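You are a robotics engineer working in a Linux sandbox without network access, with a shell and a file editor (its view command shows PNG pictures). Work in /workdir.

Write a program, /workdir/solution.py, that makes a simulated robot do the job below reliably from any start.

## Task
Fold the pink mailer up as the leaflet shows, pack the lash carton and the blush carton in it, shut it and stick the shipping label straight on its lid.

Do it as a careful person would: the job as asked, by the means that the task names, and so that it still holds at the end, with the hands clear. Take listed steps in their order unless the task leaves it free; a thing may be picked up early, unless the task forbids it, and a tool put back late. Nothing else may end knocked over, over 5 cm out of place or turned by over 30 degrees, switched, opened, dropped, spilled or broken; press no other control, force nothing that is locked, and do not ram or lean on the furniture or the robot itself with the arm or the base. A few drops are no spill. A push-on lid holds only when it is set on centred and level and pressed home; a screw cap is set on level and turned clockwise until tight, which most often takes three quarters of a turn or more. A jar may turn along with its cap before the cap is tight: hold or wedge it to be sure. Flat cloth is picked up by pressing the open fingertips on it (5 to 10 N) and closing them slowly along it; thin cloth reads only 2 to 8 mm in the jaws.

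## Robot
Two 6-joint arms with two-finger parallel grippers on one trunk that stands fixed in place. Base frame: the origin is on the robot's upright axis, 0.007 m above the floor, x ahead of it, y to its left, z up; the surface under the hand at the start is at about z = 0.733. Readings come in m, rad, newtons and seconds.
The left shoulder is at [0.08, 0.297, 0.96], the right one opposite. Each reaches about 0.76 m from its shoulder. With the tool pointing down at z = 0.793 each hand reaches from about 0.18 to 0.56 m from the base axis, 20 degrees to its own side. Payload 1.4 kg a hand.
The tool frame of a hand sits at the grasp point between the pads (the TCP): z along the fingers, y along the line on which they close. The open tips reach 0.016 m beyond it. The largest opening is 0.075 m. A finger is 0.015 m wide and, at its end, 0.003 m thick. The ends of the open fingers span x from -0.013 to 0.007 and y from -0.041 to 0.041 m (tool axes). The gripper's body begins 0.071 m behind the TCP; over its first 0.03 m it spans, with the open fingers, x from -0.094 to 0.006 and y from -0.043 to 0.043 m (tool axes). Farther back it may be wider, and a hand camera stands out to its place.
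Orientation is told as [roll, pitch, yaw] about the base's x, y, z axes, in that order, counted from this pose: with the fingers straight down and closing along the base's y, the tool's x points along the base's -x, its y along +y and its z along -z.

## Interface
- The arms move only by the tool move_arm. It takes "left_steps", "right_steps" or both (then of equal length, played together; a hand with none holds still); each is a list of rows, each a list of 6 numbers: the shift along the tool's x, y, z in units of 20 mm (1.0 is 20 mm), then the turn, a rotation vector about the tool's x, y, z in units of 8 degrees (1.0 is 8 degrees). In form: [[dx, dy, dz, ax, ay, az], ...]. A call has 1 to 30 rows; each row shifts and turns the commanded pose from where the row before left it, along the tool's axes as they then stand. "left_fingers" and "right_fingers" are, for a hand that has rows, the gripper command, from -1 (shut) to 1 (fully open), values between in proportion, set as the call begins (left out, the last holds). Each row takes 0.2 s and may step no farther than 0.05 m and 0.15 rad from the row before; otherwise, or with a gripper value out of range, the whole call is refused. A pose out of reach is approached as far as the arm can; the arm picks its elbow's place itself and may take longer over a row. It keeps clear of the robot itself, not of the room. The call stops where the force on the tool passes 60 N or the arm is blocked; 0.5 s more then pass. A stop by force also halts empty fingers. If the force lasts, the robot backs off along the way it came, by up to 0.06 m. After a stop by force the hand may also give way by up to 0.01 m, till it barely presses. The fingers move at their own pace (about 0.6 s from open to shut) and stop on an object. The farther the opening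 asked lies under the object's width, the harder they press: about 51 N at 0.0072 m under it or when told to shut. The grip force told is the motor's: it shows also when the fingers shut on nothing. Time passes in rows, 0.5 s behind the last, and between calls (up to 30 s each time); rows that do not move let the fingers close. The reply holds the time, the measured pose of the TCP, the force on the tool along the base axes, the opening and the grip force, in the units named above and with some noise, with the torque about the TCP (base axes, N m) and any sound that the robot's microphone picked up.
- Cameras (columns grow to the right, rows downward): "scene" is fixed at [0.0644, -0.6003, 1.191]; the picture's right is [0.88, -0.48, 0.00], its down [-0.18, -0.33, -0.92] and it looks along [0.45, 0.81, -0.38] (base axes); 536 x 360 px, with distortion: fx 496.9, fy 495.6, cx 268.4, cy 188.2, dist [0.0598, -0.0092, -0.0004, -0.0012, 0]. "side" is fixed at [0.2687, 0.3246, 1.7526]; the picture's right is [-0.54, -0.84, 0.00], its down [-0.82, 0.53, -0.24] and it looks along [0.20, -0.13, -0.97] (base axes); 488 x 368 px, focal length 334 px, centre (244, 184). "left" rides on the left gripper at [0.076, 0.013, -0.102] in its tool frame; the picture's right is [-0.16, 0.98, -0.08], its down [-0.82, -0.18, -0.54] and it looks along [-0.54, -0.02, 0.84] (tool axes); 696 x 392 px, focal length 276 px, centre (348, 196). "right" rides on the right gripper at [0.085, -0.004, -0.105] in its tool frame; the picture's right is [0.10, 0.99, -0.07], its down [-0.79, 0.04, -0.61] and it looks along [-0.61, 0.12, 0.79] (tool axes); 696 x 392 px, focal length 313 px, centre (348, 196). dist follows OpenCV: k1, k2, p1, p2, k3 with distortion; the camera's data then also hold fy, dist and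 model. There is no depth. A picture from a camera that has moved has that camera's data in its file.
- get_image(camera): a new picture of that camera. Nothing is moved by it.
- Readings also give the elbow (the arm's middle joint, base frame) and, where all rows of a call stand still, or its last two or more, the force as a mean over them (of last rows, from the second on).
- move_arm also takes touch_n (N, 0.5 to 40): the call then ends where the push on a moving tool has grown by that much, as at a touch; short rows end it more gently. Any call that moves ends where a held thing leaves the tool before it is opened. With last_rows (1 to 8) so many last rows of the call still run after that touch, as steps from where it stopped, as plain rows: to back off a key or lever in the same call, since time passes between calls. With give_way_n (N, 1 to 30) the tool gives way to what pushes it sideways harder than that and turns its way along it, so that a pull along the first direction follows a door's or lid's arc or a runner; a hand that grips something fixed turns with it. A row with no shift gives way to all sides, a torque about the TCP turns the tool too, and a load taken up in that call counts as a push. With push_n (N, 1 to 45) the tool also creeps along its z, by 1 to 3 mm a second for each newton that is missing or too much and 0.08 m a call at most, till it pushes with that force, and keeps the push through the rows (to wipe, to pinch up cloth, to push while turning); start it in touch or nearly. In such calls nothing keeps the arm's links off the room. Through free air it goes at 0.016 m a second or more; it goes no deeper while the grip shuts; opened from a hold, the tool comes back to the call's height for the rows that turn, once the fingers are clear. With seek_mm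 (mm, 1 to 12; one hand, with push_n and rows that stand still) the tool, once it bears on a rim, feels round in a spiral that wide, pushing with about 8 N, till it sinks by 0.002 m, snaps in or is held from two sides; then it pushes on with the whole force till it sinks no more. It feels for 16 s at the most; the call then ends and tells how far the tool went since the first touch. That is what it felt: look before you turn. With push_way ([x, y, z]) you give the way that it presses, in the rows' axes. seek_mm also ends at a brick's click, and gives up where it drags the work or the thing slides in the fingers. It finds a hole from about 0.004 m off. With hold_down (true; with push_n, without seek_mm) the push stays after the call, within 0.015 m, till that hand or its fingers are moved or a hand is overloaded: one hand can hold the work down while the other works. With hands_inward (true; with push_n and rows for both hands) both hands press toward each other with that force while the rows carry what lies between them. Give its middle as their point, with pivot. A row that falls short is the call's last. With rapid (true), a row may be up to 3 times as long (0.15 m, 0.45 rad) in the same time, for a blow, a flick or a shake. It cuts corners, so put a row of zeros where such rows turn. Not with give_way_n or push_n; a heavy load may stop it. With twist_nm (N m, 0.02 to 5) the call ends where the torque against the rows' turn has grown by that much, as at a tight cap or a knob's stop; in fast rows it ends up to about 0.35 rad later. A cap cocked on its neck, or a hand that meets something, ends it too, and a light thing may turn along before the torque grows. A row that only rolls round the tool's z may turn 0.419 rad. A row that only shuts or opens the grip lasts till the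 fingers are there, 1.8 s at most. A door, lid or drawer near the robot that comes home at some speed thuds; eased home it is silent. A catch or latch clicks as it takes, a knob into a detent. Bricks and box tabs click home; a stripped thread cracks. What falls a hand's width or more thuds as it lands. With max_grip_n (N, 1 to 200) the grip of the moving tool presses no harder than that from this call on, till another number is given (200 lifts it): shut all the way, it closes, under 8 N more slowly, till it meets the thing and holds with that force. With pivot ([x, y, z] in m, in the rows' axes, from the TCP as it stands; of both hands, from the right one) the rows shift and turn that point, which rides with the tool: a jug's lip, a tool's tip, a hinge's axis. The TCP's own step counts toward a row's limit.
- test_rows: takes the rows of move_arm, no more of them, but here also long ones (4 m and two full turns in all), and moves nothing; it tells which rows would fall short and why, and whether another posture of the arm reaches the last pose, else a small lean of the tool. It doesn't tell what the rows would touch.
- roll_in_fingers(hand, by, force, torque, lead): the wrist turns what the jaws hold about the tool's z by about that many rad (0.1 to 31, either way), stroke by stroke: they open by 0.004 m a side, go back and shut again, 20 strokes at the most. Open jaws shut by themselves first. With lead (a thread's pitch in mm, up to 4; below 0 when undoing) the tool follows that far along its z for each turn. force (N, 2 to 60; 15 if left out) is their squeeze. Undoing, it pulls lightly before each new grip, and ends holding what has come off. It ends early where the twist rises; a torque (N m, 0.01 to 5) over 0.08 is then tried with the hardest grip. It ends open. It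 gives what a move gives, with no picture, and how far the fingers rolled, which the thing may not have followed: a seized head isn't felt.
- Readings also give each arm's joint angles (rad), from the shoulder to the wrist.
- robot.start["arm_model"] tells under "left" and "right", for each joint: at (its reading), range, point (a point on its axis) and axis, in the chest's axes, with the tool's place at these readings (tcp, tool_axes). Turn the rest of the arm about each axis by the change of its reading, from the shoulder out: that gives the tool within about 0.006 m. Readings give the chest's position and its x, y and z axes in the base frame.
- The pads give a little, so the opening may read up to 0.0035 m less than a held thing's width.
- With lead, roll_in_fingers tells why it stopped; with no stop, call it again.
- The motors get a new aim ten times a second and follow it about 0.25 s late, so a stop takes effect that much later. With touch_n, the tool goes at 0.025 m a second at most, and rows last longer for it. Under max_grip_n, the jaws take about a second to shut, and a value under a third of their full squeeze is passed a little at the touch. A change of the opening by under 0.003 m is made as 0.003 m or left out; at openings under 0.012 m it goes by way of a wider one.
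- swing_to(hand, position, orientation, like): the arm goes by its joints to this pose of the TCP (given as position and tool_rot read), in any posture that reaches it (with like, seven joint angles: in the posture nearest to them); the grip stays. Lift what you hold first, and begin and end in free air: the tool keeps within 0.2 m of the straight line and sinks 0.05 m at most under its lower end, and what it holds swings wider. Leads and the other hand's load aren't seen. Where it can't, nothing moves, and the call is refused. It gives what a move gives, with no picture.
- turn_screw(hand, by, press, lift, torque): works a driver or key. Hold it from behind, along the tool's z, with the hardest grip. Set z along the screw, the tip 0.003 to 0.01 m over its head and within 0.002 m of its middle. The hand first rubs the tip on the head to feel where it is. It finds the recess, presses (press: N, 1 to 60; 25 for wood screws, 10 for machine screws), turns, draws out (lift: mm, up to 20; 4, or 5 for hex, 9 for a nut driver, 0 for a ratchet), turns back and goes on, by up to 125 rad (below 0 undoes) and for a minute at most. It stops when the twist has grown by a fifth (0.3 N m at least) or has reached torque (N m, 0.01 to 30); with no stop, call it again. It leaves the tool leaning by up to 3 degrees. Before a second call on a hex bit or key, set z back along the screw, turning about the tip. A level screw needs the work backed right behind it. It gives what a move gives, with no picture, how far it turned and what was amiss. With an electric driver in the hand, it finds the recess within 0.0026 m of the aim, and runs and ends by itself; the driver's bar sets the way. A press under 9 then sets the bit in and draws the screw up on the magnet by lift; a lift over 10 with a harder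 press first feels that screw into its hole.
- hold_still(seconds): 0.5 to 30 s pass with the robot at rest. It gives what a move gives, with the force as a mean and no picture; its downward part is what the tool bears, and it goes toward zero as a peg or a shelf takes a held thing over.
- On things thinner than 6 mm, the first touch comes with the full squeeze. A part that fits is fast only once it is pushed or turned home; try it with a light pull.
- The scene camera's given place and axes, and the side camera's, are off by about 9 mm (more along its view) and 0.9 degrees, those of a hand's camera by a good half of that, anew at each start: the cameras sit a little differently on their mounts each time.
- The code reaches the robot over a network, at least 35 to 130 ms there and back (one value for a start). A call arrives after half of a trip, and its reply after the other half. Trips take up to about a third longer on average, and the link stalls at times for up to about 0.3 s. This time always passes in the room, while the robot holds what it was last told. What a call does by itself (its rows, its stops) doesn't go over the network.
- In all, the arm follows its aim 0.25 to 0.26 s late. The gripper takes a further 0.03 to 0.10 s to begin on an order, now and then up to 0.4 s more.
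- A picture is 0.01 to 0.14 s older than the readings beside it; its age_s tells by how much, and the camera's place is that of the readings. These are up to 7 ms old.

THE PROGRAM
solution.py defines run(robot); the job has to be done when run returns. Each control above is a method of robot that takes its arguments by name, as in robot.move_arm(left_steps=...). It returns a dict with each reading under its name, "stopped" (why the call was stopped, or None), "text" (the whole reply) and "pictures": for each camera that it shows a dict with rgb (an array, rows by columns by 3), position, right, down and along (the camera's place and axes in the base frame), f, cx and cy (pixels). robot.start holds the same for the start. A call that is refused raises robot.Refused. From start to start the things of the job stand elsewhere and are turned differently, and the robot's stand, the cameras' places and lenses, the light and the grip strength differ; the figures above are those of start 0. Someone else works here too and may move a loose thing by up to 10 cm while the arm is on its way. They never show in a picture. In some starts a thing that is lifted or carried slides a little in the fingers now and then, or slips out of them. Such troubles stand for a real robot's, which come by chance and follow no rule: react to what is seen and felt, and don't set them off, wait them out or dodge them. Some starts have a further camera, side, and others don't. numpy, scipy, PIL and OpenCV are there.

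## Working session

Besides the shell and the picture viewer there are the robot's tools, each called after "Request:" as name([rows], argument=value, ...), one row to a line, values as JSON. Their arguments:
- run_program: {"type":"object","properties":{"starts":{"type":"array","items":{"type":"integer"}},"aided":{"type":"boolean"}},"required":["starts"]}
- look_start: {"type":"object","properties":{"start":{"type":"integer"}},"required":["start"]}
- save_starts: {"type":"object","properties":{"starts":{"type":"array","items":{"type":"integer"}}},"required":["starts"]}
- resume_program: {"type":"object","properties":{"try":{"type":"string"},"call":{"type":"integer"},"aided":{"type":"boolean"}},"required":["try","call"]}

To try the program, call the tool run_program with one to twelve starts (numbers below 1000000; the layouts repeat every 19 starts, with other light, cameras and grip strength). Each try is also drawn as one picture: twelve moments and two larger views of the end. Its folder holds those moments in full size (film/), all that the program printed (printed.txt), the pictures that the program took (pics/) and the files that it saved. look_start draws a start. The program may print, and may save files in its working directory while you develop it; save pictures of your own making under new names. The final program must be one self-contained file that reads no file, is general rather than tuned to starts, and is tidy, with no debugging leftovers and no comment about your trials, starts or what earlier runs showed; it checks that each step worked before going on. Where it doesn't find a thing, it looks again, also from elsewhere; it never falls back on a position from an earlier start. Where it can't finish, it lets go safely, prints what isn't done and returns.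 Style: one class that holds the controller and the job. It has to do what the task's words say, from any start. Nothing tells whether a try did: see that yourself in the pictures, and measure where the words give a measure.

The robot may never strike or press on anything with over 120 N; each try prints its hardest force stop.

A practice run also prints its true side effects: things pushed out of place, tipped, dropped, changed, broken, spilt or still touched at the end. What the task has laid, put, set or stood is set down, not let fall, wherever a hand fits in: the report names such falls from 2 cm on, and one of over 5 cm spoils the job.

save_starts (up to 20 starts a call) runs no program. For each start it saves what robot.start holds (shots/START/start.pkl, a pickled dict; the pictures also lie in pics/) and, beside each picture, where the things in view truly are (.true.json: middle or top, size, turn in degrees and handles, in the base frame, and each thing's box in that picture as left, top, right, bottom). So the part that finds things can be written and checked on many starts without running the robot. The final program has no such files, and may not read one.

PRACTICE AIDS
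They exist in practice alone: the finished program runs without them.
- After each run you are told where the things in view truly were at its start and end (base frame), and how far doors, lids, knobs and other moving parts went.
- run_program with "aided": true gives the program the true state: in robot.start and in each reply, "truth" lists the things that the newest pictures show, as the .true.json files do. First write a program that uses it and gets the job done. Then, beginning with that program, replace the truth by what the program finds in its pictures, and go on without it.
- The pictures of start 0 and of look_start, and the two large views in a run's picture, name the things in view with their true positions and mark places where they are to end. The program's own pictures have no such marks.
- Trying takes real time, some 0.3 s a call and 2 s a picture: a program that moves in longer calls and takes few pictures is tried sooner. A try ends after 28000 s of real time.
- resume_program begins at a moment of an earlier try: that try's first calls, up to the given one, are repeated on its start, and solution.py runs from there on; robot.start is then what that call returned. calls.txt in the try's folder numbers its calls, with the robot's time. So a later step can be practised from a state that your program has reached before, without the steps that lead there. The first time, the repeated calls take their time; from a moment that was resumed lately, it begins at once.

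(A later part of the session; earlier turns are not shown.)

```bash
cd /workdir && H='lbe|lfe|llw|rlw|l|t|riw|row|rwt|rbe|rfe' W=130 ./x.sh 125_start328 313 402 | sed -E 's/ box\[[^]]*\] -?[0-9]+//'; for r in runs/1[01]*/ runs/125*/; do a=$(grep -cE "== state [0-9]+ [lr]side" $r/out.txt); b=$(awk '/== state [0-9]+ lside/{exit} /click/{n++} END{print n+0}' $r/out.txt); [ $a -gt $b ] && echo $r $a $b; done
```

```text
313 pressed 30 l[12 -1 -3] w10.6 bw=89 fw=89 liw=109 low=90 lwt=70
TROUBLE build_side:1891 the inner wall did not lock
338 grip r[0 1 3] w2.5 bw=89 fw=89 lwt=52
340 hold r[-3 -1 6] w2.5 bw=89 fw=89 liw=63 lwt=52
346 astride l[0 2 2] w61.7 fw=89 liw=63 low=50 lwt=52
347 up l[-5 6 9] w47.9 fw=90 liw=66 low=77 lwt=49
348 48 l[0 6 24] w47.9 fw=90 liw=79 low=82 lwt=36
349 38 l[7 8 37] w41.8 fw=89 liw=108 low=85 lwt=6
350 29 l[16 19 47] w36.9 fw=88 liw=112 low=86
TROUBLE lock_side:1502 <build_side:1888 the jaws did not get astride the side wall
366 grip r[1 0 1] w2.5 bw=91 fw=88 liw=64 lwt=32
368 hold r[-1 -2 4] w2.5 bw=91 fw=89 liw=64 low=50 lwt=32
374 astride l[-1 2 3] w61.7 bw=91 fw=89 liw=64 low=50 lwt=32
375 up l[-9 -2 -2] w47.9 bw=91 fw=89 liw=72 low=83 lwt=41
376 48 l[-3 -9 -7] w47.9 bw=91 fw=89 liw=90 low=86 lwt=51
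377 38 l[-3 -15 -9] w36.0 bw=91 fw=89 liw=95 low=88 lwt=63
378 29 l[-1 -13 -3] w29.2 bw=91 fw=89 liw=99 low=89 lwt=63
379 soft 24 l[-1 -10 -4] w8.8 bw=91 fw=89 liw=110 low=90 lwt=70
380 palm 15 l[5 -9 -3] w14.9 bw=91 fw=89 liw=108 low=90 lwt=66
381 palm 10.5 l[4 -7 -2] w10.3 bw=91 fw=89 liw=111 low=90 lwt=67
 ! 382 530.9 ['heard: click, click']
382 pressed 14 l[6 -9 -5] w9.9 bw=91 fw=89 liw=100 low=90 lwt=81
391 6 l[0 -4 2] w0.0 bw=91 fw=89 liw=98 low=90 lwt=82
392 15 l[1 -4 3] w0.0 bw=91 fw=89 liw=98 low=90 lwt=82
393 25 l[2 -6 -2] w0.0 bw=90 fw=89 liw=94 low=90 lwt=86
394 off bw=90 fw=89 liw=94 low=90 lwt=85
== state 402 lside
 lash [-402. -3. 8.] 110 0 blush [-315. 220. 9.] -20 0 shipping [327. 41. 74.] 22 0
runs/100_start304/ 2 1
runs/101_start313/
runs/125_start307/ 1 0
runs/125_start332/ 1 0grep: runs/101_start313//out.txt: No such file or directory
awk: fatal: cannot open file `runs/101_start313//out.txt' for reading: No such file or directory
```

```bash
cd /workdir && python3 - <<'E'
from ed import sub
sub('e_fold','''            if self.opening(hand) > 13:
                self.move(fingers={hand: 0}, squeeze=squeeze, **{hand: rocking}); status(self, f"soft {squeeze}", hand)
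        if 6 < self.opening(hand) < 13 and not self.clicked():
            for width in (15, 10.5):
                self.move(fingers={hand: width}, squeeze=200, **{hand: [self.goal[hand]] * 2 + [astride(21, 4, 0, 24, 0.9)]}); status(self, f"palm {width}", hand)
            for press in (14, 22, 30):
                if not self.clicked():
                    self.move(**{hand: [astride(17, 4, press, 24, 0.9)] * 2}); status(self, f"pressed {press}", hand)
''','''            if self.opening(hand) > 9.6:
                self.move(fingers={hand: 0}, squeeze=squeeze, **{hand: rocking}); status(self, f"soft {squeeze}", hand)
        for press, cant in ((14, 0), (16, 0.2), (26, 0.24)):
            if self.clicked() or not 6 < self.opening(hand) < 13:
                break
            for width in (15, 10.5):
                self.move(fingers={hand: width}, squeeze=200, **{hand: [self.shifted(hand, (0, 0, 0))] * 2 + [astride(21, 4, 0, 24, 0.9)]}); status(self, f"palm {width}", hand)
            if cant:
                self.move(**{hand: [astride(17, 4, 4, 24, 0.9, -cant)]}); status(self, "canted", hand)
            self.move(**{hand: [astride(17, 4, press, 24, 0.9, min(0, lean)) for lean in np.arange(-cant, 0.03, 0.02)]}); status(self, f"pressed {press}", hand)
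''')
sub('e_fold','''        With the jaws just loose, the hand's palm then presses the tabs into their slots.
''','''        With the jaws just loose, the hand's palm then presses the tabs into their slots;
        canting the jaws wedges them off the slots' edges if they hang there.
''')
sub('h_job','''        self.heard = []
        if angles[outer] < 75:
''','''        if angles[outer] < 75:
            self.heard = []
''')
sub('h_job','''            if self.clicked() or tries == 2:
                break
            self.lock_side(hand, above=True)
''','''            if self.clicked():
                break
            require(tries < 2, "the tabs did not click home")
            self.lock_side(hand, above=True)
''')
E
cat src/f_lid.py; for r in 310 311 328; do grep -E "== state|TROUBLE" runs/125_start$r/out.txt | tail -7| cut -c1-120; done
```

```text
    # ---------------------------------------------------------------- the lid

    def aside(self, hand):
        """A path point beside the tray from which the hand can go in clear of the open lid."""
        return self.near(hand, (-180, -50, 120), slant(40, 0), (-1, -0.4, 0))

    def over_tray(self, hand):
        """A path point from which the hand can come down on the open lid."""
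        return self.near(hand, (-170, 10, 220), slant(35, 10), (-1, 0, 0))

    def turn_wing(self, hand):
        """Pinches a wing, pulls the lid upright by it and bends it so that it stays half way in."""
        def point(lid, angle, back=0, pull=0):
            along = turn(1, (11 - angle / 10) * DEG) @ slant(90, -35)
            return self.near(hand, (-108, 184, CARD / 2) - back * along, along, push=(0, -pull, 0), on=self.panel("left wing", lid=lid, wing=angle))

        lid, wing = self.angles["lid"], self.angles[hand + " wing"]
        self.move(fingers={hand: 44}, speed=200, **{hand: [self.aside(hand), point(lid, wing, 75), point(lid, wing)]}); status(self, "astride", hand); snap(self, "t")
        self.grip_card(hand, "lid's wing")
        if lid < -6:
            self.move(**{hand: [point(lid / 2, wing, 0, 2)] + [point(14, 20, 0, 3)] * 2}); status(self, "upright", hand)
        self.move(**{hand: [point(0, angle) for angle in (35, 60, 85, 102)]}); status(self, "turned", hand); snap(self, "t f")
        self.move(fingers={hand: 44}, **{hand: [point(0, 80), point(0, 60), point(0, 50, 70)]}); status(self, "off", hand)
        self.angles["lid"] = 0

    def fold_wing(self, hand):
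        """Pushes a wing on round with one finger and squeezes it on the lid, so that it springs back to square."""
        def point(angle, push=0, gap=3, radius=39, width=66):
            frame = self.panel("left wing", lid=self.angles["lid"] + 2.5 * push * np.cos(angle * DEG), wing=angle)
            place = carry(frame, (-87.2 - radius, 172 + angle / 17, -gap))
            return self.near(hand, place, slant(42, 0), (1, 0, 0), push * frame[:3, 2], (0, width / 2, 0))

        half_round = self.near(hand, (-190, 20, 130), slant(45, 0))
        self.move(fingers={hand: 66}, speed=200, **{hand: [half_round, point(20, 0, 16, 80), point(40, 0, 8, 28)]}); status(self, "at", hand); snap(self, "t")
        self.move(speed=100, **{hand: [point(54, 0.5, 3, 29), point(70, 3, 3, 32), point(90, 3.3, 3, 34)]}); status(self, 90, hand); snap(self, "t")
        self.move(speed=100, **{hand: [point(115, 3.3, 3, 35), point(135, 3.3, 3, 37)]}); status(self, 135, hand); snap(self, "t f")
        self.move(fingers={hand: 0}, squeeze=200, **{hand: [point(a, 0, 2, 38, w) for a, w in [(135, 50), (145, 26)] + [(170, 10)] * 3]}); status(self, 170, hand); snap(self, "t")
        self.move(fingers={hand: 66}, **{hand: [point(170, 0, 2, 38, 10), point(150, 0, 2, 34, 36), point(120, 0, 2, 34), point(80, 0, 40, 34), half_round, self.aside(hand)]}); status(self, "off", hand)

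    def fold_tuck(self, hand):
        def point(angle, lid, back=0):
            along = slant(90, -65)
            return self.near(hand, (-55, 258, CARD / 2) - back * along, along, (-1, 0, 0), on=self.panel("tuck", lid=lid, tuck=angle))
        lid = self.angles["lid"]
        self.move(fingers={hand: 36}, speed=200, **{hand: [self.over_tray(hand), self.near(hand, (-115, carry(self.panel("lid"), (0, 270, 0))[1], 215), slant(30, 0), (-1, 0, 0)), point(0, lid)]}); status(self, "at", hand)
        self.grip_card(hand, "tuck flap")
        self.move(**{hand: [point(a, -5) for a in (20, 45, 70, 92)]}); status(self, 90, hand)
        self.move(**{hand: [point(70, -3), point(45, 0)]}); status(self, 45, hand)
        self.move(fingers={hand: 36}, **{hand: [point(45, 0, back) for back in (0, 0, 50)]}); status(self, "off", hand)

    def on_lid(self, hand, lid, up=0, press=0):
        """The path point at which jaws that are 40 mm open ride astride the lid's front edge."""
        place = carry(self.panel("lid", lid=lid), (O('lx',-66), 229 - (O('fw',34) - 7) / np.sin(lid * DEG), 0)) + [0, -2 - O('fw',34) / 2, up]
        return self.near(hand, place, slant(O('ll',52), 0), (-1, 0, 0), (0, -O('fy',0.4) * press * np.cos(lid * DEG), -press))

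    def lower_lid(self):
        """Pushes the lid down with its tuck flap outside, so that it stays half shut."""
        def point(lid, up=0, press=0):
            place = carry(self.panel("tuck", lid=lid), (-10, 250, 0)) + [0, 20, up]
            return self.near("left", place, slant(35, 0), (-1, 0, 0), (0, 0, -press))

        lid = self.angles["lid"]
        self.move(fingers={"left": 40}, speed=200, left=[self.over_tray("left"), point(lid, 45)]); status(self, "over", "left")
        self.move(speed=100, left=[point(lid, 3)] + [point(angle, 0, 1.8) for angle in np.linspace(lid + 12, 80, 5)]); status(self, 80, "left")
        self.move(left=[point(50), point(45, 40)]); status(self, "off", "left")

    def tuck_in(self):
        """Bends the tuck flap in by its edge with the back of a left finger, which then serves as a shoehorn.

        The right hand backs the mailer first and then pushes the lid down.
        """
        def horn(y, z, pitch, push=(0, 0, 0)):
            return self.near("left", (O('hx',20), y, z), slant(pitch, 90) + [O('hl',0.6), 0, 0], (-1, 0, 0), push, (0, -30, 0))

        def behind(x=-12, y=64.5, z=33, push=0):
            return self.near("right", (x, y, z), slant(58, 0), push=(0, -push, 0), at=(-25, y, 55))

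        def bend(lid, tuck, pitch, force):
            edge = carry(self.panel("tuck", lid=lid, tuck=tuck), (0, 286, 0))
            push = force * unit([0, 56.5, 57] - edge)
            self.move(speed=60, left=[horn(edge[1] - 5.5, edge[2] - O('eo',18), pitch, push)], right=[behind(push=0.9 * push[1])]); status(self, f"bend {tuck} {force:.1f}", "left", "right"); snap(self, "L", 1.5)
            return -self.lag("left") @ self.box[:3, 1]

        lid, tuck, fork = self.angles["lid"], self.angles["tuck"], partial(self.on_lid, "right")
        _, y, z = carry(self.panel("tuck"), (0, 286, 0))
        self.move(fingers={"left": 60, "right": 46}, speed=200, left=[horn(y - 24, z + 25, 0)] * 2 + [horn(y - 22, z - O('eo',18), -8)],
                  right=[behind(-130, 74, 120), behind(-30, 74, 50), behind()])
        self.settle(*SIDE); status(self, "behind", *SIDE)
        force = 0
        for *step, more in ((lid, tuck + 12, -8, 1.2), (lid / 2 + 21, 78, -6, 0.8), (41, 98, -2, 0.5), (43, O('tk',112), 4, 0.3), (50, O('tk',112), 10, 0), (58, O('tk',112), 18, 0)):
            force = np.clip(force + more + O('gain',0.08) * bend(*step, force + more), 0, 4.5)
        self.move(left=[horn(O('hy',-49), O('hz',46), O('hp',27))] * 2, right=[behind()]); status(self, "hooked", *SIDE); snap(self, "L", 1.5)
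        self.move(fingers={"right": O('fw',34)}, speed=200, right=[behind(-30, 80, 50), behind(-70, 70, 130), fork(50, 45)])
        self.settle("right", within=2); status(self, "above", *SIDE)
        self.move(speed=60, right=[fork(54, 3), fork(60, 0, 3)])
        for press in (6, 10, 14):
            self.move(speed=60, right=[fork(70, 0, press)] * 2)
            if self.place_of("right")[2] < carry(invert(self.box), fork(O('lin',63), 6)[0][:3, 3])[2]:
                break
        status(self, f"in{'abcd'[press // 4 - 1]}", *SIDE); snap(self, "L f", 1.2)
        self.move(speed=60, left=[horn(-55, 66, O('hp',27)), horn(-66, 105, O('hp',27))], right=[fork(72, 0, O("op",5))]); status(self, "out", *SIDE)
        self.move(speed=100, left=[self.shifted("left", (-60, -20, 20))], right=[fork(85, 0, 6)])
        self.move(fingers={"right": 50}, right=[fork(85), fork(85), fork(85, 40)]); status(self, "shut", *SIDE)

    def press_lid(self):
        """Presses the lid home and holds it there until its crease has set."""
        point = partial(self.on_top, "right", -30, -22)
        self.move(fingers={"right": 0}, speed=100, right=[point(45), point(0), point(0, 14)])
        self.wait(7); status(self, "held", "right")
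        height = self.place_of("right")[2]
        self.move(right=[point(0), point(70)]); status(self, "off", "right")
        require(abs(height - LID_TOP) < 10, "the lid did not go down")
== state 501 tuck
TROUBLE press_lid:1634 <shut:1944 the lid did not go down
TROUBLE press_lid:1634 <shut:1944 the lid did not go down
== state 575 shut
TROUBLE lay_label:1826 <stick_label:1951 the label was not seen in the jaws
TROUBLE find_label:954 <take_label:1793 <stick_label:1951 the label was not found on its feeder
TROUBLE find_label:954 <take_label:1793 <stick_label:1951 the label was not found on its feeder
== state 421 packed
== state 467 wing1
== state 504 tuck
TROUBLE shut:1943 the tuck flap did not stay in
TROUBLE shut:1943 the tuck flap did not stay in
TROUBLE shut:1943 the tuck flap did not stay in
TROUBLE shut:1943 the tuck flap did not stay in
== state 402 lside
== state 531 packed
== state 564 wing1
== state 601 tuck
TROUBLE press_lid:1634 <shut:1944 the lid did not go down
== state 656 shut
== state 683 label
```

```bash
cd /workdir && export H='lbe|lfe|rbe|rfe|liw|low|lwt|riw|row|rwt|bw|fw'; W=140 ./x.sh 125_start311 421 545 | grep -vE "lash|grip|hold"
```

```text
== state 421 packed
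432 astride l[-5 -3 -1] w44.5 box[-0 -1 0] -1 llw=6 l=-35 BENT{'l': 12}
434 upright l[0 -3 0] w2.1 box[3 -0 0] -1 llw=30 l=9 BENT{'l': 4}
435 turned l[5 -2 0] w2.1 box[3 1 0] -1 llw=101 l=-3
436 off l[1 1 -1] w44.4 box[3 1 0] -1 llw=50 l=-5
437 at l[-1 0 -3] w66.4 box[3 1 0] -1 llw=50 l=-5
438 90 l[7 -1 1] w66.4 box[3 -0 0] -1 llw=94 l=-6
439 135 l[-1 7 4] w66.4 box[3 -0 0] -0 llw=121 l=-18
440 170 l[-12 2 5] w4.8 box[4 0 0] -1 llw=172
 ! 441 634.8 ["left hand out of reach, approached as far as the arm can: row 1 (row 1: the arm can't take that pose from this posture; short
442 off l[15 -2 -6] w66.4 box[4 0 0] -1 llw=76
449 at l[0 0 -4] w66.0 box[1 -1 0] -0 llw=76 l=-12
450 90 l[11 -3 3] w66.0 box[1 -1 0] -0 llw=103 l=-12
451 135 l[3 6 6] w66.1 box[1 -1 0] 0 llw=140 l=-17
452 170 l[-7 -4 10] w5.7 box[4 3 0] -0 llw=172
453 off l[1 -1 -2] w65.7 box[4 3 0] -0 llw=100
== state 467 wing1
477 astride r[2 1 4] w44.4 box[-3 1 0] 0 llw=100 l=-9
479 upright r[-1 -2 2] w2.1 box[-4 3 0] 1 llw=100 l=13 rlw=28
480 turned r[-5 -1 4] w2.1 box[-4 3 0] 1 llw=100 rlw=102
481 off r[-3 1 0] w43.7 box[-4 3 0] 1 llw=100 rlw=50
482 at r[1 -2 -4] w65.7 box[-4 3 0] 1 llw=100 rlw=50
483 90 r[-7 -3 0] w65.7 box[-3 3 0] 1 llw=100 rlw=95
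484 135 r[2 7 6] w65.8 box[-3 3 0] 1 llw=100 l=-13 rlw=123
485 170 r[12 3 5] w4.8 box[-4 3 0] 0 llw=100 rlw=172
486 off r[2 0 -1] w65.7 box[-4 3 0] 0 llw=100 l=-3 rlw=94
492 at r[0 -2 2] w36.0 box[-2 1 0] 1 llw=100 l=-3 rlw=94 BENT{'r': 7}
494 90 r[0 0 1] w2.1 box[-3 0 0] -0 llw=100 l=-5 rlw=94 tf=92 BENT{'r': 7}
495 45 r[0 1 2] w2.1 box[-3 -1 0] -1 llw=100 rlw=94 tf=47
496 off r[0 3 2] w36.1 box[-3 0 0] -0 llw=100 rlw=94 tf=46
== state 504 tuck
505 over l[2 -2 0] w40.0 box[-2 0 0] 0 llw=100 rlw=94 tf=46
506 80 l[6 8 13] w39.9 box[2 7 0] 0 llw=100 l=80 rlw=94 tf=46
507 off l[-1 -5 -7] w40.0 box[-2 1 0] -1 llw=100 l=42 rlw=94 tf=46
516 behind l[0 1 1] w60.0 r[1 1 0] w45.6 box[-1 -1 0] -1 llw=100 l=42 rlw=94 tf=46
517 bend 56.592837870592035 1.2 l[-3 -3 -2] w60.0 r[1 1 -2] w45.5 box[-1 2 0] -1 llw=100 l=39 rlw=94 tf=61
518 bend 78 2.2 l[-2 -1 -2] w59.8 r[2 2 -2] w45.5 box[0 2 0] -1 llw=100 l=38 rlw=94 tf=83
519 bend 98 2.8 l[-3 1 1] w59.8 r[1 3 -1] w45.5 box[-1 2 0] -1 llw=100 l=36 rlw=94 tf=101
520 bend 112 3.0 l[-5 5 1] w59.7 r[1 2 -1] w45.5 box[-2 2 0] -2 llw=100 l=36 rlw=94 tf=115
521 bend 112 2.6 l[-6 5 -1] w59.8 r[2 2 -2] w45.5 box[-2 1 0] -3 llw=100 l=44 rlw=94 tf=115
522 bend 112 2.2 l[-2 9 4] w60.0 r[1 2 -2] w45.5 box[-1 2 0] -2 llw=100 l=50 rlw=94 tf=115
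523 hooked l[1 2 5] w60.0 r[1 3 -2] w45.6 box[-1 4 0] -1 llw=100 l=51 rlw=94 tf=108
524 above l[1 3 5] w60.0 r[0 0 -2] w33.5 box[9 6 0] -11 llw=100 l=49 rlw=94 tf=101
528 inc l[-2 3 4] w60.0 r[-7 16 27] w33.9 box[4 9 0] -9 llw=100 l=58 rlw=94 tf=98
529 out l[-16 -7 -15] w60.0 r[-13 3 20] w33.5 box[-52 -20 51] 4 tilt32 llw=100 l=65 rlw=94 tf=104
531 shut l[-1 2 0] w60.0 r[0 0 -2] w49.6 box[-97 -16 0] 11 llw=99 l=39 rlw=94 tf=64
TROUBLE shut:1943 the tuck flap did not stay in
```

```bash
cd /workdir && export H='lbe|lfe|rbe|rfe|liw|low|lwt|riw|row|rwt|bw|fw'; W=140 ./x.sh 125_start310 515 576 | grep -vE "lash|grip|hold"; W=140 ./x.sh 125_start328 614 657 | grep -vE "lash|grip|hold"
```

```text
515 bend 78 2.3 l[1 -3 4] w60.0 r[0 0 -2] w46.2 box[3 1 0] -1 l=39 rlw=97 tf=78
516 bend 98 3.0 l[1 0 3] w60.0 r[0 0 -3] w46.2 box[3 1 0] -1 llw=92 l=36 rlw=97 tf=101
517 bend 112 3.4 l[1 7 3] w60.0 r[0 0 -2] w46.2 box[3 1 0] -1 llw=92 l=35 rlw=96 tf=118
518 bend 112 2.8 l[1 10 2] w60.2 r[0 0 -2] w46.2 box[3 1 0] -1 llw=92 l=43 rlw=96 tf=119
519 bend 112 2.0 l[1 8 6] w60.2 r[0 -1 -3] w46.2 box[3 1 0] -1 llw=92 l=50 rlw=96 tf=115
520 hooked l[2 0 3] w60.2 r[0 1 -1] w46.2 box[3 2 0] -1 llw=92 l=52 rlw=96 tf=109
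524 above l[2 0 4] w60.2 r[-1 -1 1] w34.2 box[4 3 0] -2 llw=92 l=52 rlw=96 tf=108
527 inb l[1 -2 2] w60.2 r[3 4 -7] w34.6 box[4 3 0] -2 llw=92 l=80 rlw=96 tf=111
528 out l[-2 -1 -5] w60.2 r[1 -2 -6] w34.2 box[1 -2 0] -2 llw=92 l=81 rlw=96 tf=97
530 shut l[2 1 -1] w60.2 r[0 0 2] w49.6 box[1 -2 0] -2 llw=92 l=81 rlw=96 tf=97
537 held r[1 4 22] w0.0 box[4 0 0] -0 llw=92 l=82 rlw=99 tf=96
538 off r[2 0 -6] w0.0 box[4 0 0] -0 llw=92 l=82 rlw=98 tf=96
TROUBLE press_lid:1634 <shut:1944 the lid did not go down
553 held r[1 3 19] w0.0 box[2 0 0] -0 llw=92 l=84 rlw=106 tf=95
554 off r[0 0 -4] w0.0 box[2 0 0] -0 llw=92 l=84 rlw=97 tf=95
TROUBLE press_lid:1634 <shut:1944 the lid did not go down
569 held r[2 3 8] w0.0 box[3 1 0] -1 llw=92 l=91 rlw=97 tf=88
570 off r[2 0 -6] w0.0 box[3 1 0] -1 llw=92 l=92 rlw=97 tf=88
== state 575 shut
on lid False
614 bend 78 2.1 l[-2 -1 2] w59.4 r[0 1 0] w45.7 box[-2 1 0] -0 llw=95 l=40 rlw=92 tf=82
615 bend 98 2.7 l[-2 0 1] w59.4 r[0 1 0] w45.7 box[-1 1 0] -0 llw=95 l=37 rlw=92 tf=101
616 bend 112 3.0 l[-2 7 1] w59.4 r[1 0 -1] w45.7 box[-1 0 0] -0 llw=95 l=37 rlw=92 tf=118
617 bend 112 2.4 l[-2 9 -1] w59.6 r[1 0 -1] w45.7 box[-1 0 0] -0 llw=95 l=45 rlw=92 tf=119
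618 bend 112 1.8 l[0 8 3] w59.6 r[1 0 -1] w45.5 box[-1 0 0] -0 llw=95 l=52 rlw=92 tf=116
619 hooked l[1 2 2] w59.6 r[1 1 -2] w45.7 box[-1 2 0] -0 llw=95 l=54 rlw=92 tf=111
622 above l[1 2 2] w59.8 r[0 -1 -1] w33.7 box[0 2 0] -1 llw=95 l=54 rlw=92 tf=110
624 ina l[1 1 1] w59.6 r[-1 12 9] w33.7 box[-1 3 0] -1 llw=95 l=66 rlw=92 tf=112
625 out l[-6 -4 -8] w59.8 r[-5 -2 5] w33.8 box[-13 -15 0] 5 llw=94 l=72 rlw=92 tf=101
627 shut l[2 2 -1] w59.8 r[-1 -2 0] w49.7 box[-13 -12 0] 5 llw=95 l=78 rlw=92 tf=99
634 held r[-3 8 24] w0.0 box[-5 5 0] 1 llw=96 l=79 rlw=92 tf=98
635 off r[2 0 -2] w0.0 box[-4 4 0] 1 llw=95 l=78 rlw=92 tf=99
TROUBLE press_lid:1634 <shut:1944 the lid did not go down
650 held r[1 1 6] w0.0 box[-0 1 0] 0 llw=95 l=91 rlw=92 tf=88
651 off r[1 -2 -2] w0.0 box[-0 1 0] 0 llw=95 l=91 rlw=92 tf=88
== state 656 shut
on lid False
```

```bash
cd /workdir && export H='lbe|lfe|rbe|rfe|liw|low|lwt|riw|row|rwt|bw|fw|rlw'; W=140 ./x.sh 125_start311 546 700 | grep -vE "lash|grip|hold|bend [5-9]" | sed -E 's/ w[0-9.]+//g'; for r in runs/119* runs/125*; do grep -E "\] 45 r" $r/out.txt | head -1 | grep -oE "[lr]lw=[0-9]+" | tr '\n' ' '; done; echo; sed -n 1,75p src/f_pack.py | cut -c1-190
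```

```text
553 behind l[0 0 0] r[1 -1 -3] box[2 0 0] -0 llw=99 l=36 tf=64
557 bend 112 2.1 l[-1 1 -3] r[2 -1 -6] box[2 -1 0] -1 llw=99 l=41 tf=115
558 bend 112 2.0 l[-1 3 -1] r[2 -1 -6] box[2 -1 0] -1 llw=99 l=47 tf=116
559 bend 112 1.8 l[-2 6 -2] r[3 -2 -7] box[3 -1 0] -0 llw=99 l=55 tf=115
560 hooked l[-1 6 -2] r[1 2 -3] box[4 3 0] -0 llw=99 l=56 tf=111
562 above l[0 6 -1] r[1 -1 -1] box[5 4 0] -1 llw=99 l=56 tf=111
565 inb l[0 4 -2] r[3 1 1] box[7 4 0] -4 llw=99 l=76 tf=114
566 out l[-6 -4 -9] r[0 -9 2] box[-35 -15 57] -1 tilt36 llw=99 l=77 tf=105
568 shut l[-1 -1 -5] r[1 0 0] box[-70 -5 0] -0 llw=99 l=45 tf=67
TROUBLE shut:1943 the tuck flap did not stay in
590 behind l[0 1 0] r[10 5 -7] box[-16 -11 0] -1 llw=99 l=44 tf=67 BENT{'r': 16}
594 bend 112 2.3 l[-4 2 -1] r[14 7 -8] box[-19 -0 0] -5 llw=99 l=42 tf=116 BENT{'r': 16}
595 bend 112 2.2 l[-5 5 1] r[15 8 -8] box[-18 1 0] -5 llw=99 l=47 tf=116 BENT{'r': 16}
596 bend 112 1.8 l[-4 5 1] r[16 9 -8] box[-18 3 0] -5 llw=99 l=55 tf=112 BENT{'r': 16}
597 hooked l[-2 3 1] r[15 10 -7] box[-15 5 0] -5 llw=99 l=55 tf=109 BENT{'r': 16}
600 above l[-1 3 2] r[1 1 1] box[-15 5 0] -5 llw=99 l=55 tf=108 BENT{'r': 14}
602 ina l[-3 3 1] r[26 -19 -36] box[-19 5 0] -4 llw=99 l=66 tf=112
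603 out l[2 -2 -4] r[27 -17 -43] box[-17 8 0] -0 llw=99 l=45 tf=68
605 shut l[4 -3 -5] r[1 2 -2] box[-30 8 0] -2 llw=99 l=44 tf=68 BENT{'l': 10}
TROUBLE shut:1943 the tuck flap did not stay in
627 behind l[0 -1 0] r[16 9 -6] box[-17 -16 0] -3 llw=99 l=44 tf=72 BENT{'l': 3, 'r': 29}
631 bend 112 2.3 l[-3 2 -1] r[20 19 -4] box[-18 4 0] -7 llw=99 l=45 tf=116 BENT{'r': 29}
632 bend 112 2.2 l[-3 4 -2] r[20 19 -4] box[-18 4 0] -7 llw=99 l=52 tf=116 BENT{'l': 3, 'r': 29}
633 bend 112 1.8 l[-3 6 -1] r[20 19 -5] box[-18 4 0] -7 llw=99 l=59 tf=114 BENT{'l': 4, 'r': 29}
634 hooked l[-2 6 1] r[17 19 -2] box[-18 6 0] -6 llw=99 l=59 tf=112 BENT{'l': 5, 'r': 29}
638 above l[-1 7 1] r[5 -1 -20] box[-21 6 0] -3 llw=99 l=57 tf=109 BENT{'r': 24}
640 ina l[-1 7 1] r[42 -23 -74] box[-21 6 0] -3 llw=99 l=57 tf=109
641 out l[2 -1 -4] r[36 -20 -69] box[-17 9 0] -3 llw=99 l=45 tf=68 BENT{'l': 6}
643 shut l[3 -2 -3] r[4 -2 -21] box[-29 10 0] -4 llw=99 l=43 tf=68 BENT{'l': 16}
TROUBLE shut:1943 the tuck flap did not stay in
FAILED shut
llw=94 rlw=93 llw=97 rlw=93 llw=92 rlw=94 llw=95 rlw=92 llw=93 rlw=92 llw=96 rlw=98 llw=91 rlw=95 llw=95 rlw=94 llw=91 rlw=92 llw=94 rlw=96 llw=95 rlw=93 llw=92 rlw=97 llw=100 rlw=94 llw=94 rlw=93 llw=95 rlw=92 llw=95 rlw=92 llw=95 rlw=93 llw=98 rlw=93 llw=96 rlw=92 llw=95 rlw=96 

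    # ---------------------------------------------------------------- the cartons

    def on_carton(self, frame, grasp, up=0, press=0):
        """The path point for the left hand that has a carton in its jaws; grasp tells its lean and place along it."""
        return spot(frame, (grasp[1], 0, 8 + up), aimed(slant(grasp[0], 0), (-1, 0, 0)), (0, 0, -press))

    def choose_grasp(self, name):
        """The carton's frame, turned so that the fingers lean along its x, and the grasp that suits the arm best."""
        frame, size = self.cartons[name]
        other, other_size = self.cartons["blush" if name == "lash" else "lash"]

        def merit(option):
            turned, (lean, along), short = option
            fingers = np.c_[carry(turned, [(along, side * (size[1] / 2 + 15), 0) for side in (-1, 1)]), [8, 8]]
            return (min(self.ease("left", *(self.on_carton(*option[:2], up) for up in (0, 40))),
                        15 + block_gap(fingers, other, np.r_[other_size / 2, 20])) - abs(lean - 18) / 2 - short)

        return max(((frame @ level_pose(0, 0, 0, yaw * DEG), (lean, 8 - short - 0.55 * (size[0] - size[1])), short)
                    for yaw in range(0, 360, 180 if name == "lash" else 90)
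                    for lean in range(0, 49, 6) for short in (0, 16)), key=merit)[:2]

    def pick_carton(self, name, frame, grasp, above=50, play=24, lift=32):
        """Lifts a carton a little; gives the grasp as it came out, or None if the jaws don't hold it."""
        width = min(75, self.cartons[name][1][1] + play)
        self.move(fingers={"left": width}, speed=200, left=[self.on_carton(frame, grasp, up) for up in (above, 25)])
        self.settle("left", within=2); status(self, f"over {grasp}", "left")
        self.move(speed=80, left=[self.on_carton(frame, grasp)])
        self.grip_carton(name); status(self, "grip", "left")
        grasp = grasp[0], carry(invert(frame), self.tip("left")[:3, 3])[0]
        if self.holds(name):
            self.way_back["left"] = [self.on_carton(frame, grasp, up) for up in (80, 0)]
            self.move(left=[self.on_carton(frame, grasp, lift)]); status(self, "up", "left")
        if self.holds(name):
            return grasp
        self.way_back.clear()
        self.move(fingers={"left": width}, left=[self.goal["left"]] * 3 + [self.on_carton(frame, grasp, above)])
        return None

    def grip_carton(self, name):
        """Narrows the jaws by a millimetre at a time until they press a carton lightly.

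        The jaws make no step under 3 mm and squeeze hard on what they meet short of the opening asked.
        So they open by 5 mm and are twice asked to close by a little less than their least step.
        """
        for change in [self.cartons[name][1][1] + 8 - self.opening("left")] + [-2.35, 5, -2.35] * 12:
            self.move(fingers={"left": self.opening("left") + change}, squeeze=200, left=[self.goal["left"]] * 2)
            if self.reading["left_finger_force"] > 2.5:
                break
        dprint("     g", self.cartons[name][1][1].round(1), self.opening("left"), self.reading["left_finger_force"])

    def holds(self, name):
        return self.reading["left_finger_force"] > 0.8 and self.opening("left") < self.cartons[name][1][1] + 7

    def set_carton_down(self, name, frame, grasp, way):
        """Carries the held carton along path points and sets it down at a frame; tells whether it stayed in the jaws."""
        for point in way:
            self.move(left=[point])
            if not self.holds(name):
                self.cartons[name] = (pose((*self.tip("left")[:2, 3], self.table)), self.cartons[name][1])
                self.way_back.clear()
                return False
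        self.move(speed=40, left=[self.on_carton(frame, grasp, 11)])
        self.settle("left", within=2)
        self.move(speed=40, left=[self.on_carton(frame, grasp, 0, 1)]); status(self, "down", "left")
        self.way_back.clear()
        self.cartons[name] = (frame, self.cartons[name][1])
        self.move(fingers={"left": self.opening("left") + 10}, left=[self.on_carton(frame, grasp, up) for up in (0, 0, 0, 85)])
        return True

    def park_carton(self, name, grasp):
        """Sets the held carton down where it is out of the way and easy to take again."""
        size, here = self.cartons[name][1], self.tip("left")[:3, 3]

        def merit(frame):
```

```bash
cd /workdir && python3 - <<'E'
from ed import sub
sub('f_lid','''    def fold_wing(self, hand):
        """Pushes a wing on round with one finger and squeezes it on the lid, so that it springs back to square."""''','''    def fold_wing(self, hand, jaws):
        """Pushes a wing on round with one finger and closes the jaws over it and the lid, so that it springs back to square."""''')
sub('f_lid','''self.move(fingers={hand: 0}, squeeze=200, **{hand: [point(a, 0, 2, 38, w) for a, w in [(135, 50), (145, 26)] + [(170, 10)] * 3]})''','''self.move(fingers={hand: jaws}, squeeze=200, **{hand: [point(a, 0, 2, 38, w) for a, w in [(135, 50), (145, 26)] + [(165, 14)] * 3]})''')
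sub('f_lid','''[point(170, 0, 2, 38, 10), point(150''','''[point(165, 0, 2, 38, 14), point(150''')
sub('h_job','''        for least in (85, 83, 80):
            if angles[wing] < least:
                self.fold_wing(hand)''','''        for least, jaws in ((83, 14), (82, 12), (80, 0)):
            if angles[wing] < least:
                self.fold_wing(hand, jaws)''')
sub('f_lid','right=[behind(-30, 80, 50), behind(-70, 70, 130), fork(50, 45)]','right=[behind(y=84), behind(-70, 80, 135), fork(50, 45)]')
E
cat src/g_label.py; awk '/== state 575/{f=1} f' runs/125_start310/out.txt | H='lbe|lfe|rbe|rfe|liw|low|lwt|riw|row|rwt|bw|fw|rlw|llw|l|tf' ./y.sh | head -30
```

```text
    # ---------------------------------------------------------------- the label

    def on_label(self, frame, dip, rake, back=0, up=0):
        """The path point at which the right hand has the label's near end between its jaws."""
        tilt = turn(0, -dip * DEG)
        return spot(frame, (0, -29.5 - back, up), aimed(tilt @ slant(90, 90 + rake), tilt @ slant(90, rake)))

    def on_top(self, hand, x, y, up, press=0):
        """The path point at which shut fingertips press on the shut lid."""
        return self.near(hand, (x, y, LID_TOP + up), slant(25, 0), (-1, 0, 0), (0, 0, -press))

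    def take_label(self):
        """Pinches the label's free end and peels it off the feeder; gives its frame on the lid and the grasp's rake."""
        self.find_label()

        def approach(dip, rake):
            width = 26 + 1.2 * (dip - 25)
            back = 31 - width / 2 * np.sin(dip * DEG)
            return width, [self.on_label(self.label, dip, rake, back, up) for up in (75, 40, 0)]

        def merit(option):
            lid, dip, rake = option
            ease = self.ease("right", *approach(dip, rake)[1], self.on_label(lid, 18, rake, 22, 4), feeder=False)
            return min(ease, 12) - (dip + abs(rake)) / 6

        lid, dip, rake = max(((self.box @ level_pose(0, 0, LID_TOP, yaw), dip, rake) for yaw in (0, np.pi)
                              for dip in range(25, 66, 5) for rake in range(-60, 61, 15)), key=merit)
        point = lambda *args: self.on_label(self.label, dip, rake, *args)
        width, path = approach(dip, rake)
        self.move(fingers={"right": width}, speed=200, right=path)
        self.settle("right"); status(self, f"before {dip} {rake} {merit((lid, dip, rake)):.0f}", "right")
        self.move(speed=60, right=[point()])
        self.settle("right", within=2)
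        self.grip("right"); status(self, "grip", "right")
        self.way_back["right"] = [point(10, 70), point()]
        self.move(speed=60, right=[point(10, 70)])
        return lid, rake

    def lay_label(self, lid, rake):
        """Lines the held label up over the lid by the left camera, lays it on and presses it down."""
        point = lambda *args: self.on_label(lid, 18, rake, *args)
        self.move(speed=120, right=[point(0, 70), point(-2, 40)])
        self.move(fingers={"left": 75}, speed=200, left=[self.near("left", (x, 20, 165), slant(8, 0), (-1, 0, 0)) for x in (-200, -28)])
        self.settle("right"); status(self, "above", "right")
        usual = self.tip("right") @ invert(self.on_label(BASE, -6, rake)[0])
        held = self.trace_label([self.look("left")], usual)
        require(held is not None, "the label was not seen in the jaws")
        slip = invert(held) @ usual; dprint('slip', slip[:2, 3], yaw_of(slip) / DEG); cartons(self)
        if np.linalg.norm(carry(slip, LABEL) - LABEL, axis=1).max() > 5:
            lid = lid @ slip
            self.move(right=[point(-2, 40)])
            self.settle("right")
        self.way_back.clear()
        self.move(fingers={"left": 0}, speed=50, right=[point(-2, 26), point(1, 14), point(3, 4)], left=[self.goal["left"]]); status(self, "down", "right")
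        self.move(speed=100, left=[self.on_top("left", 0, 15 * np.sign(lid[0, 1]), *step) for step in ((15,), (0,), (0, 8), (0, 8))]); status(self, "press", "left", "right")
        self.move(fingers={"right": 14}, speed=40, right=[point(3, 8)] * 3 + [point(24, 9)]); status(self, "out", "right")
        self.move(right=[(pose((0, -aside, 0)) @ point(24, up)[0], SLACK) for aside, up in ((40, 30), (110, 80), (230, 90))]); status(self, "away", "right")
        self.move(speed=100, left=[self.on_top("left", 0, 15 * np.sign(lid[0, 1]), up) for up in (0, 12)] + [
            self.on_top("left", x, y, *step) for x, y in ((0, -10), (-14, -30), (20, -30), (20, 30), (-14, 30))
            for step in ((12,), (0,), (0, 6), (0, 6), (0,), (12,))]); status(self, "dabbed", "left")
== state 575 shut
 lash [20. 6. 10.] 179 0 blush [-47. 3. 11.] 179 0 shipping [484. -151. 74.] -18 0
on lid False
584 before 65 0 1 r[0 0 0] w75.0
587 grip r[1 -1 2] w0.0
592 above r[0 -1 0] w0.0
TROUBLE lay_label:1826 <stick_label:1951 the label was not seen in the jaws
608 seen 4% t+14 lw-4 rw-30 box[3 1 0] 0 BENT{'l': 4}
 lash [20. 6. 10.] 179 0 blush [-47. 3. 11.] 179 0 shipping [500. -103. 75.] -16 1
on lid False
TROUBLE find_label:954 <take_label:1793 <stick_label:1951 the label was not found on its feeder
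638 seen 5% t+12 lw-5 rw-30 box[3 1 0] -0
 lash [20. 6. 10.] 179 0 blush [-47. 3. 11.] 179 0 shipping [500. -103. 75.] -16 1
on lid False
TROUBLE find_label:954 <take_label:1793 <stick_label:1951 the label was not found on its feeder
troubled:2124 <attempt:1996 <experiment:2157 Exception('too many')
```

```bash
cd /workdir && sed -n '/def ease/,/^    def [a-z_]*(self/p' src/d_plan.py | cut -c1-200; sed -n '/^def body_gap/,/^def /p;/^def within_reach/,/^def /p' src/a_head.py; grep -nE "^(LOW|HIGH|LABEL|FEEDER)" src/a_head.py; cat lay.py | head -20; ls t9*.py
```

```text
    def ease(self, hand, *points, feeder=True):
        """How far, roughly in mm, path points stay from the arm's limits, its body and the feeder; 25 is ample."""
        least = 25
        for tip, _ in points:
            joints, room = arm_joints(hand, tip @ pose(-TIP))
            frames = arm_frames(hand, joints)
            least = min(least, 100 * room - 7, body_gap(frames), self.feeder_gap(arm_balls(frames)) if feeder else 25)
        return least

    def plan_places(self):
def within_reach(hand, tip, joints):
    """The fingertip pose nearest to tip that the arm can take from these joint angles; it gives up orientation first."""
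    if arm_joints(hand, tip @ pose(-TIP))[1] >= 0.07:
        return tip

    def misfit(x):
        gap = invert(tip) @ arm_frames(hand, x)[6] @ pose(TIP)
        return np.r_[gap[:3, 3], 30 * to_rotvec(gap[:3, :3])]

    low, high = np.r_[LOW[:2] + 0.07, -1.0, LOW[3:] + 0.07], HIGH - 0.07
    fit = least_squares(misfit, np.clip(joints, low + 0.01, high - 0.01), bounds=(low, high), max_nfev=20, ftol=1e-3)
    return arm_frames(hand, fit.x)[6] @ pose(TIP)


def arm_balls(frames):
def body_gap(frames):
    """How far the hand is from where the robot's own guard stops it in front of the shoulders."""
    guard = np.c_[carry(frames[6], [(-32, 0, -67), (82, 0, -120), (-44, 0, -185)]), [93, 45, 45]]
    upper_arm = np.c_[np.linspace(frames[0][:3, 3] - [0, 0, 60], frames[2][:3, 3], 8), np.full(8, 30)]
    return min(block_gap(guard, pose((0, 0, 829)), (138, 440, 21)), ball_gap(guard[:2], upper_arm))


def joint_torques(frames, point, force, torque=None):
26:LOW = np.array([-2.58, -1.536, -1.536, -3.107, -1.536, -2.059])
27:HIGH = np.array([2.58, 2.059, 1.483, -0.035, 1.536, 2.059])
56:LABEL = np.array([(30, -42.5, 0), (30, 42.5, 0), (-30, 42.5, 0), (-30, -42.5, 0)])
57:FEEDER_HEIGHT = 75
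58:FEEDER_TOP = ((-35, 5), (35, 5), (35, 65), (-35, 65))
from t74 import *
import rep
def layouts():
    self=job('102_start308',534)
    for n in range(19):
        T=rep.layout(n); B=true_box(T); t=T['shipping label']; self.box=B; self.table=B[2,3]; self.label=level_pose(*np.array(t['centre'])*1e3,t['yaw']*DEG)
        if self.label[0,1]<-.3 or (self.label[1,1]>.7): print('flip?',n,self.label[:2,1])
        self.middle=np.clip(B[1,3],-100,100); self.plan_places(); yield n,self
t9.py
t90.py
t91.py
t92.py
t93.py
t94.py
t95.py
```

```bash
cd /workdir && cat > t101.py <<'E'
from lay import *
for n,self in layouts():
    ok={}
    for dip in range(0,66,5):
        for rake in range(-105,106,15):
            e=self.ease("right",*[self.on_label(self.label,dip,rake,b,u) for b,u in((0,0),(20,0),(20,50))],feeder=False)
            ok[dip,rake]=e
    best={d:max(ok[d,r] for r in range(-60,61,15)) for d in range(25,66,5)}
    print(n,self.label[:2,3].round(),round(yaw_of(self.label)/DEG),{d:round(v) for d,v in best.items() if d%10==5})
    if n==6:
        for dip in range(0,66,10): print('   ',dip,[round(ok[dip,r]) for r in range(-105,106,15)])
        for dip,rake in ((25,0),(25,60),(25,90),(25,-60),(25,-90),(45,0),(45,60),(45,-60)):
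            j,room=arm_joints('right',self.on_label(self.label,dip,rake)[0]@pose(-TIP)); print('   ',dip,rake,j.round(2).tolist(),round(room,2),round(body_gap(arm_frames('right',j))))
E
python3 t101.py
```

```text
0 [ 472. -224.] -63 {25: 25, 35: 25, 45: 25, 55: 25, 65: 25}
1 [ 455. -429.] -96 {25: 25, 35: 25, 45: 25, 55: 25, 65: 25}
2 [ 435. -270.] -135 {25: 25, 35: 25, 45: 25, 55: 25, 65: 25}
3 [ 482. -341.] -98 {25: 25, 35: 25, 45: 25, 55: 25, 65: 25}
4 [ 520. -219.] -123 {25: 25, 35: 25, 45: 25, 55: 25, 65: 25}
5 [ 467. -303.] -67 {25: 7, 35: 25, 45: 25, 55: 25, 65: 25}
6 [ 279. -461.] -108 {25: -12, 35: 4, 45: 13, 55: 21, 65: 23}
    0 [-40, -27, -26, -99, -143, -284, -268, -266, -168, -87, -77, -54, -31, -42, -54]
    10 [-46, -26, -24, -53, -75, -290, -268, -265, -115, -86, -76, -53, -31, -44, -58]
    20 [-52, -23, -18, -29, -24, -198, -269, -259, -86, -87, -74, -52, -29, -46, -62]
    30 [-57, -21, -3, -7, -4, -57, -209, -285, -66, -111, -67, -48, -28, -48, -66]
    40 [-60, -18, 0, 8, 0, -21, -37, -45, -52, -106, -95, -63, -42, -50, -69]
    50 [-63, -16, 4, 20, 4, -11, -23, -31, -37, -83, -111, -86, -63, -52, -73]
    60 [-64, -13, 10, 22, 9, -3, -11, -17, -25, -64, -99, -108, -83, -63, -76]
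    25 0 [-0.89, -3.96, 1.7, 1.19, 0.52, 1.84] -2.42 -67
    25 60 [-1.42, 0.86, 0.55, -0.2, 0.92, -2.24] -0.18 -35
    25 90 [-1.27, 1.22, 0.03, 0.32, 0.61, -2.01] -0.35 8
    25 -60 [0.17, 0.68, 1.06, -1.74, -1.36, 0.38] 0.18 -13
    25 -90 [0.03, 1.28, 0.18, 0.11, -1.22, -1.13] -0.15 39
    45 0 [-0.71, -0.51, 1.6, -1.83, 0.28, 1.86] -0.12 -21
    45 60 [-1.33, 0.69, 0.56, -0.25, 0.86, -2.74] -0.68 -21
    45 -60 [0.14, 0.62, 0.98, -1.41, -1.2, 0.51] 0.33 34
7 [ 464. -270.] -65 {25: 21, 35: 25, 45: 25, 55: 25, 65: 25}
8 [ 562. -421.] -58 {25: 6, 35: 3, 45: -7, 55: -15, 65: -22}
9 [ 562. -211.] -124 {25: 25, 35: 25, 45: 25, 55: 25, 65: 25}
10 [ 512. -244.] -78 {25: 25, 35: 25, 45: 25, 55: 25, 65: 25}
11 [ 499. -273.] -63 {25: 16, 35: 25, 45: 25, 55: 25, 65: 25}
12 [ 515. -459.] -136 {25: 25, 35: 25, 45: 25, 55: 25, 65: 25}
13 [ 560. -177.] -73 {25: 25, 35: 25, 45: 25, 55: 25, 65: 25}
14 [ 524. -240.] -49 {25: 11, 35: 19, 45: 14, 55: 10, 65: 6}
15 [ 498. -210.] -74 {25: 25, 35: 25, 45: 25, 55: 25, 65: 25}
16 [ 575. -238.] -74 {25: 25, 35: 25, 45: 25, 55: 25, 65: 25}
17 [ 576. -304.] -112 {25: 25, 35: 25, 45: 25, 55: 25, 65: 25}
18 [ 446. -536.] -91 {25: 0, 35: 18, 45: 23, 55: 20, 65: 17}
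```

```bash
cd /workdir && cat > t102.py <<'E'
from t74 import *
self=job('125_start310',583)
print(self.label[:3,3],yaw_of(self.label)/DEG,self.box[:3,3],self.places['lid'][:2,3])
for dip in range(25,66,5): print('pick',dip,[round(self.ease("right",*[self.on_label(self.label,dip,r,b,u) for b,u in((0,0),(18,0),(18,50))],feeder=False)) for r in range(-90,16,15)])
for x,y in((445,30),(445,110),(400,30),(400,-50),(520,-50),(520,-120)):
  for yaw in(-88,92):
    lid=level_pose(x,y,self.table+LID_TOP,yaw*DEG)
    print(x,y,yaw,[round(self.ease("right",self.on_label(lid,18,r,22,4),feeder=False)) for r in range(-90,16,15)])
E
python3 t102.py; for r in runs/*; do s=${r##*start}; [ $((s%19)) = 6 ] && echo $r; done; ls shots | tr '\n' ' '
```

```text
[ 299.  -456.8  815.1] -106.40641143467455 [441.8  32.2 740.1] [445.  30.]
pick 25 [-28, 4, -16, -15, -77, -268, -246, -52]
pick 30 [-27, 11, -4, -3, -35, -183, -189, -47]
pick 35 [-25, 12, 8, 6, -19, -134, -65, -42]
pick 40 [-24, 13, 20, 9, -15, -31, -29, -36]
pick 45 [-23, 13, 25, 13, -10, -23, -21, -29]
pick 50 [-21, 15, 25, 17, -4, -15, -14, -24]
pick 55 [-20, 18, 25, 22, 3, -6, -8, -20]
pick 60 [-19, 23, 25, 25, 10, 2, -1, -16]
pick 65 [-17, 25, 25, 25, 16, 10, 6, -12]
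445 30 -88 [-195, -167, -129, -75, 9, 24, 21, 19]
445 30 92 [-2, -112, -68, -107, -150, -189, -222, -248]
445 110 -88 [-260, -235, -200, -151, -77, 21, 21, 19]
445 110 92 [10, -30, -59, -131, -180, -223, -260, -290]
400 30 -88 [-171, -145, -110, -77, -10, -8, -18, -18]
400 30 92 [-18, -81, -61, -81, -108, -148, -182, -209]
400 -50 -88 [-116, -107, -93, -38, 15, -8, -18, -18]
400 -50 92 [-27, -16, -71, -89, -93, -121, -150, -172]
520 -50 -88 [-184, -148, -100, -26, 19, 25, 25, 18]
520 -50 92 [0, -77, -122, -164, -203, -236, -263, -282]
520 -120 -88 [-139, -103, -70, 12, 25, 25, 22, -2]
520 -120 92 [-113, -94, -120, -159, -194, -223, -246, -261]
runs/086_start101
runs/102_start310
runs/103_start310
runs/104_start310
runs/110_start310
runs/119_start310
runs/120_start310
runs/120_start6
runs/125_start310
0 1 10 11 12 13 14 15 16 17 18 2 3 4 5 6 7 8 9 
```

```bash
cd /workdir && for r in runs/1[012]*; do [ -f $r/out.txt ] && grep -A1 -E "\] before [0-9]+ " $r/out.txt | grep -oE "(before [0-9]+ -?[0-9]+|grip r\[[^]]*\])" | tr '\n' ' ' | tr -s ' ' | sed "s/^\(.\)/${r##*/} \1/; s/before //g; s/grip r//g; s/$/$(grep -E '^slip' $r/out.txt | head -1 | cut -c1-26 | tr -s ' ')\n/"; done | cut -c1-110 | tail -32
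```

```text
103_start306 25 0 [0 0 7] slip [-6.6 -3.6] -0.256856
103_start313 25 -15 [0 1 6] slip [-5.1 -0.6] -1.590219
103_start315 25 0 [-1 1 4] slip [-4.9 -7.2] -0.207909
110_start305 45 0 [ 2 6 13] slip [-2.9 -6. ] -0.354036
110_start307 25 -45 [-1 0 6] 25 -45 [-1 2 5] 
110_start314 35 0 [0 2 5] slip [-3.3 -1.9] -0.854326
110_start316 25 0 [-1 2 6] slip [-7.1 0.7] -0.062424
110_start317 25 0 [1 1 3] slip [-0.1 -5.9] -0.488446
110_start319 35 0 [0 2 8] slip [-3.4 -1.1] -0.541143
119_start304 45 0 [-1 8 11] slip [ 1.5 -5.1] -1.550922
119_start306 25 0 [0 1 6] slip [-4.4 -0.3] -0.673560
119_start309 45 -15 [ 0 6 11] slip [-1.1 -5.6] -1.754924
119_start312 25 -30 [0 1 7] slip [-0.7 1.2] 3.2696191
119_start313 25 0 [0 2 6] slip [-5.1 0.8] -0.978361
119_start315 25 0 [0 0 4] slip [-3.2 -7.7] -1.727344
119_start318 25 -15 [-1 0 5] slip [-4.3 2.5] -0.067867
119_start321 25 0 [0 1 5] slip [-6.2 1.4] -0.034803
120_start18 30 -15 [2 2 6] slip [-2. 1.4] -0.625971
120_start305 30 -15 [2 0 6] slip [ 0.8 -2.8] -1.057453
120_start310 65 -15 [ 6 14 15] slip [-3.5 -3.1] -0.629050
120_start312 25 -30 [1 1 8] slip [ 2.5 -2.2] 0.5091207
120_start318 25 -15 [0 1 6] slip [-1.6 0.9] -0.867449
120_start6 65 -15 [ 8 15 17] slip [-3.7 -4.1] -0.519250
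125_start308 25 -15 [2 0 8] slip [-1.3 -3. ] -0.428215
125_start310 65 0 [ 1 -1 2] 
125_start321 25 0 [0 2 7] slip [-3.6 -0.3] -0.340378
125_start323 35 0 [-1 0 7] slip [ 1.2 -3. ] -1.703149
125_start324 25 -30 [1 1 3] slip [-2.3 2.6] -0.258910
125_start328 40 -15 [2 5 9] slip [-4.4 -7.7] -1.975660
125_start336 25 0 [-1 1 4] slip [ 0.2 -4.8] -0.392974
125_start338 30 0 [-1 2 6] slip [-2.9 -0.4] -0.215230
125_start341 30 -15 [1 2 5] slip [-1.1 0.4] -0.749774
```

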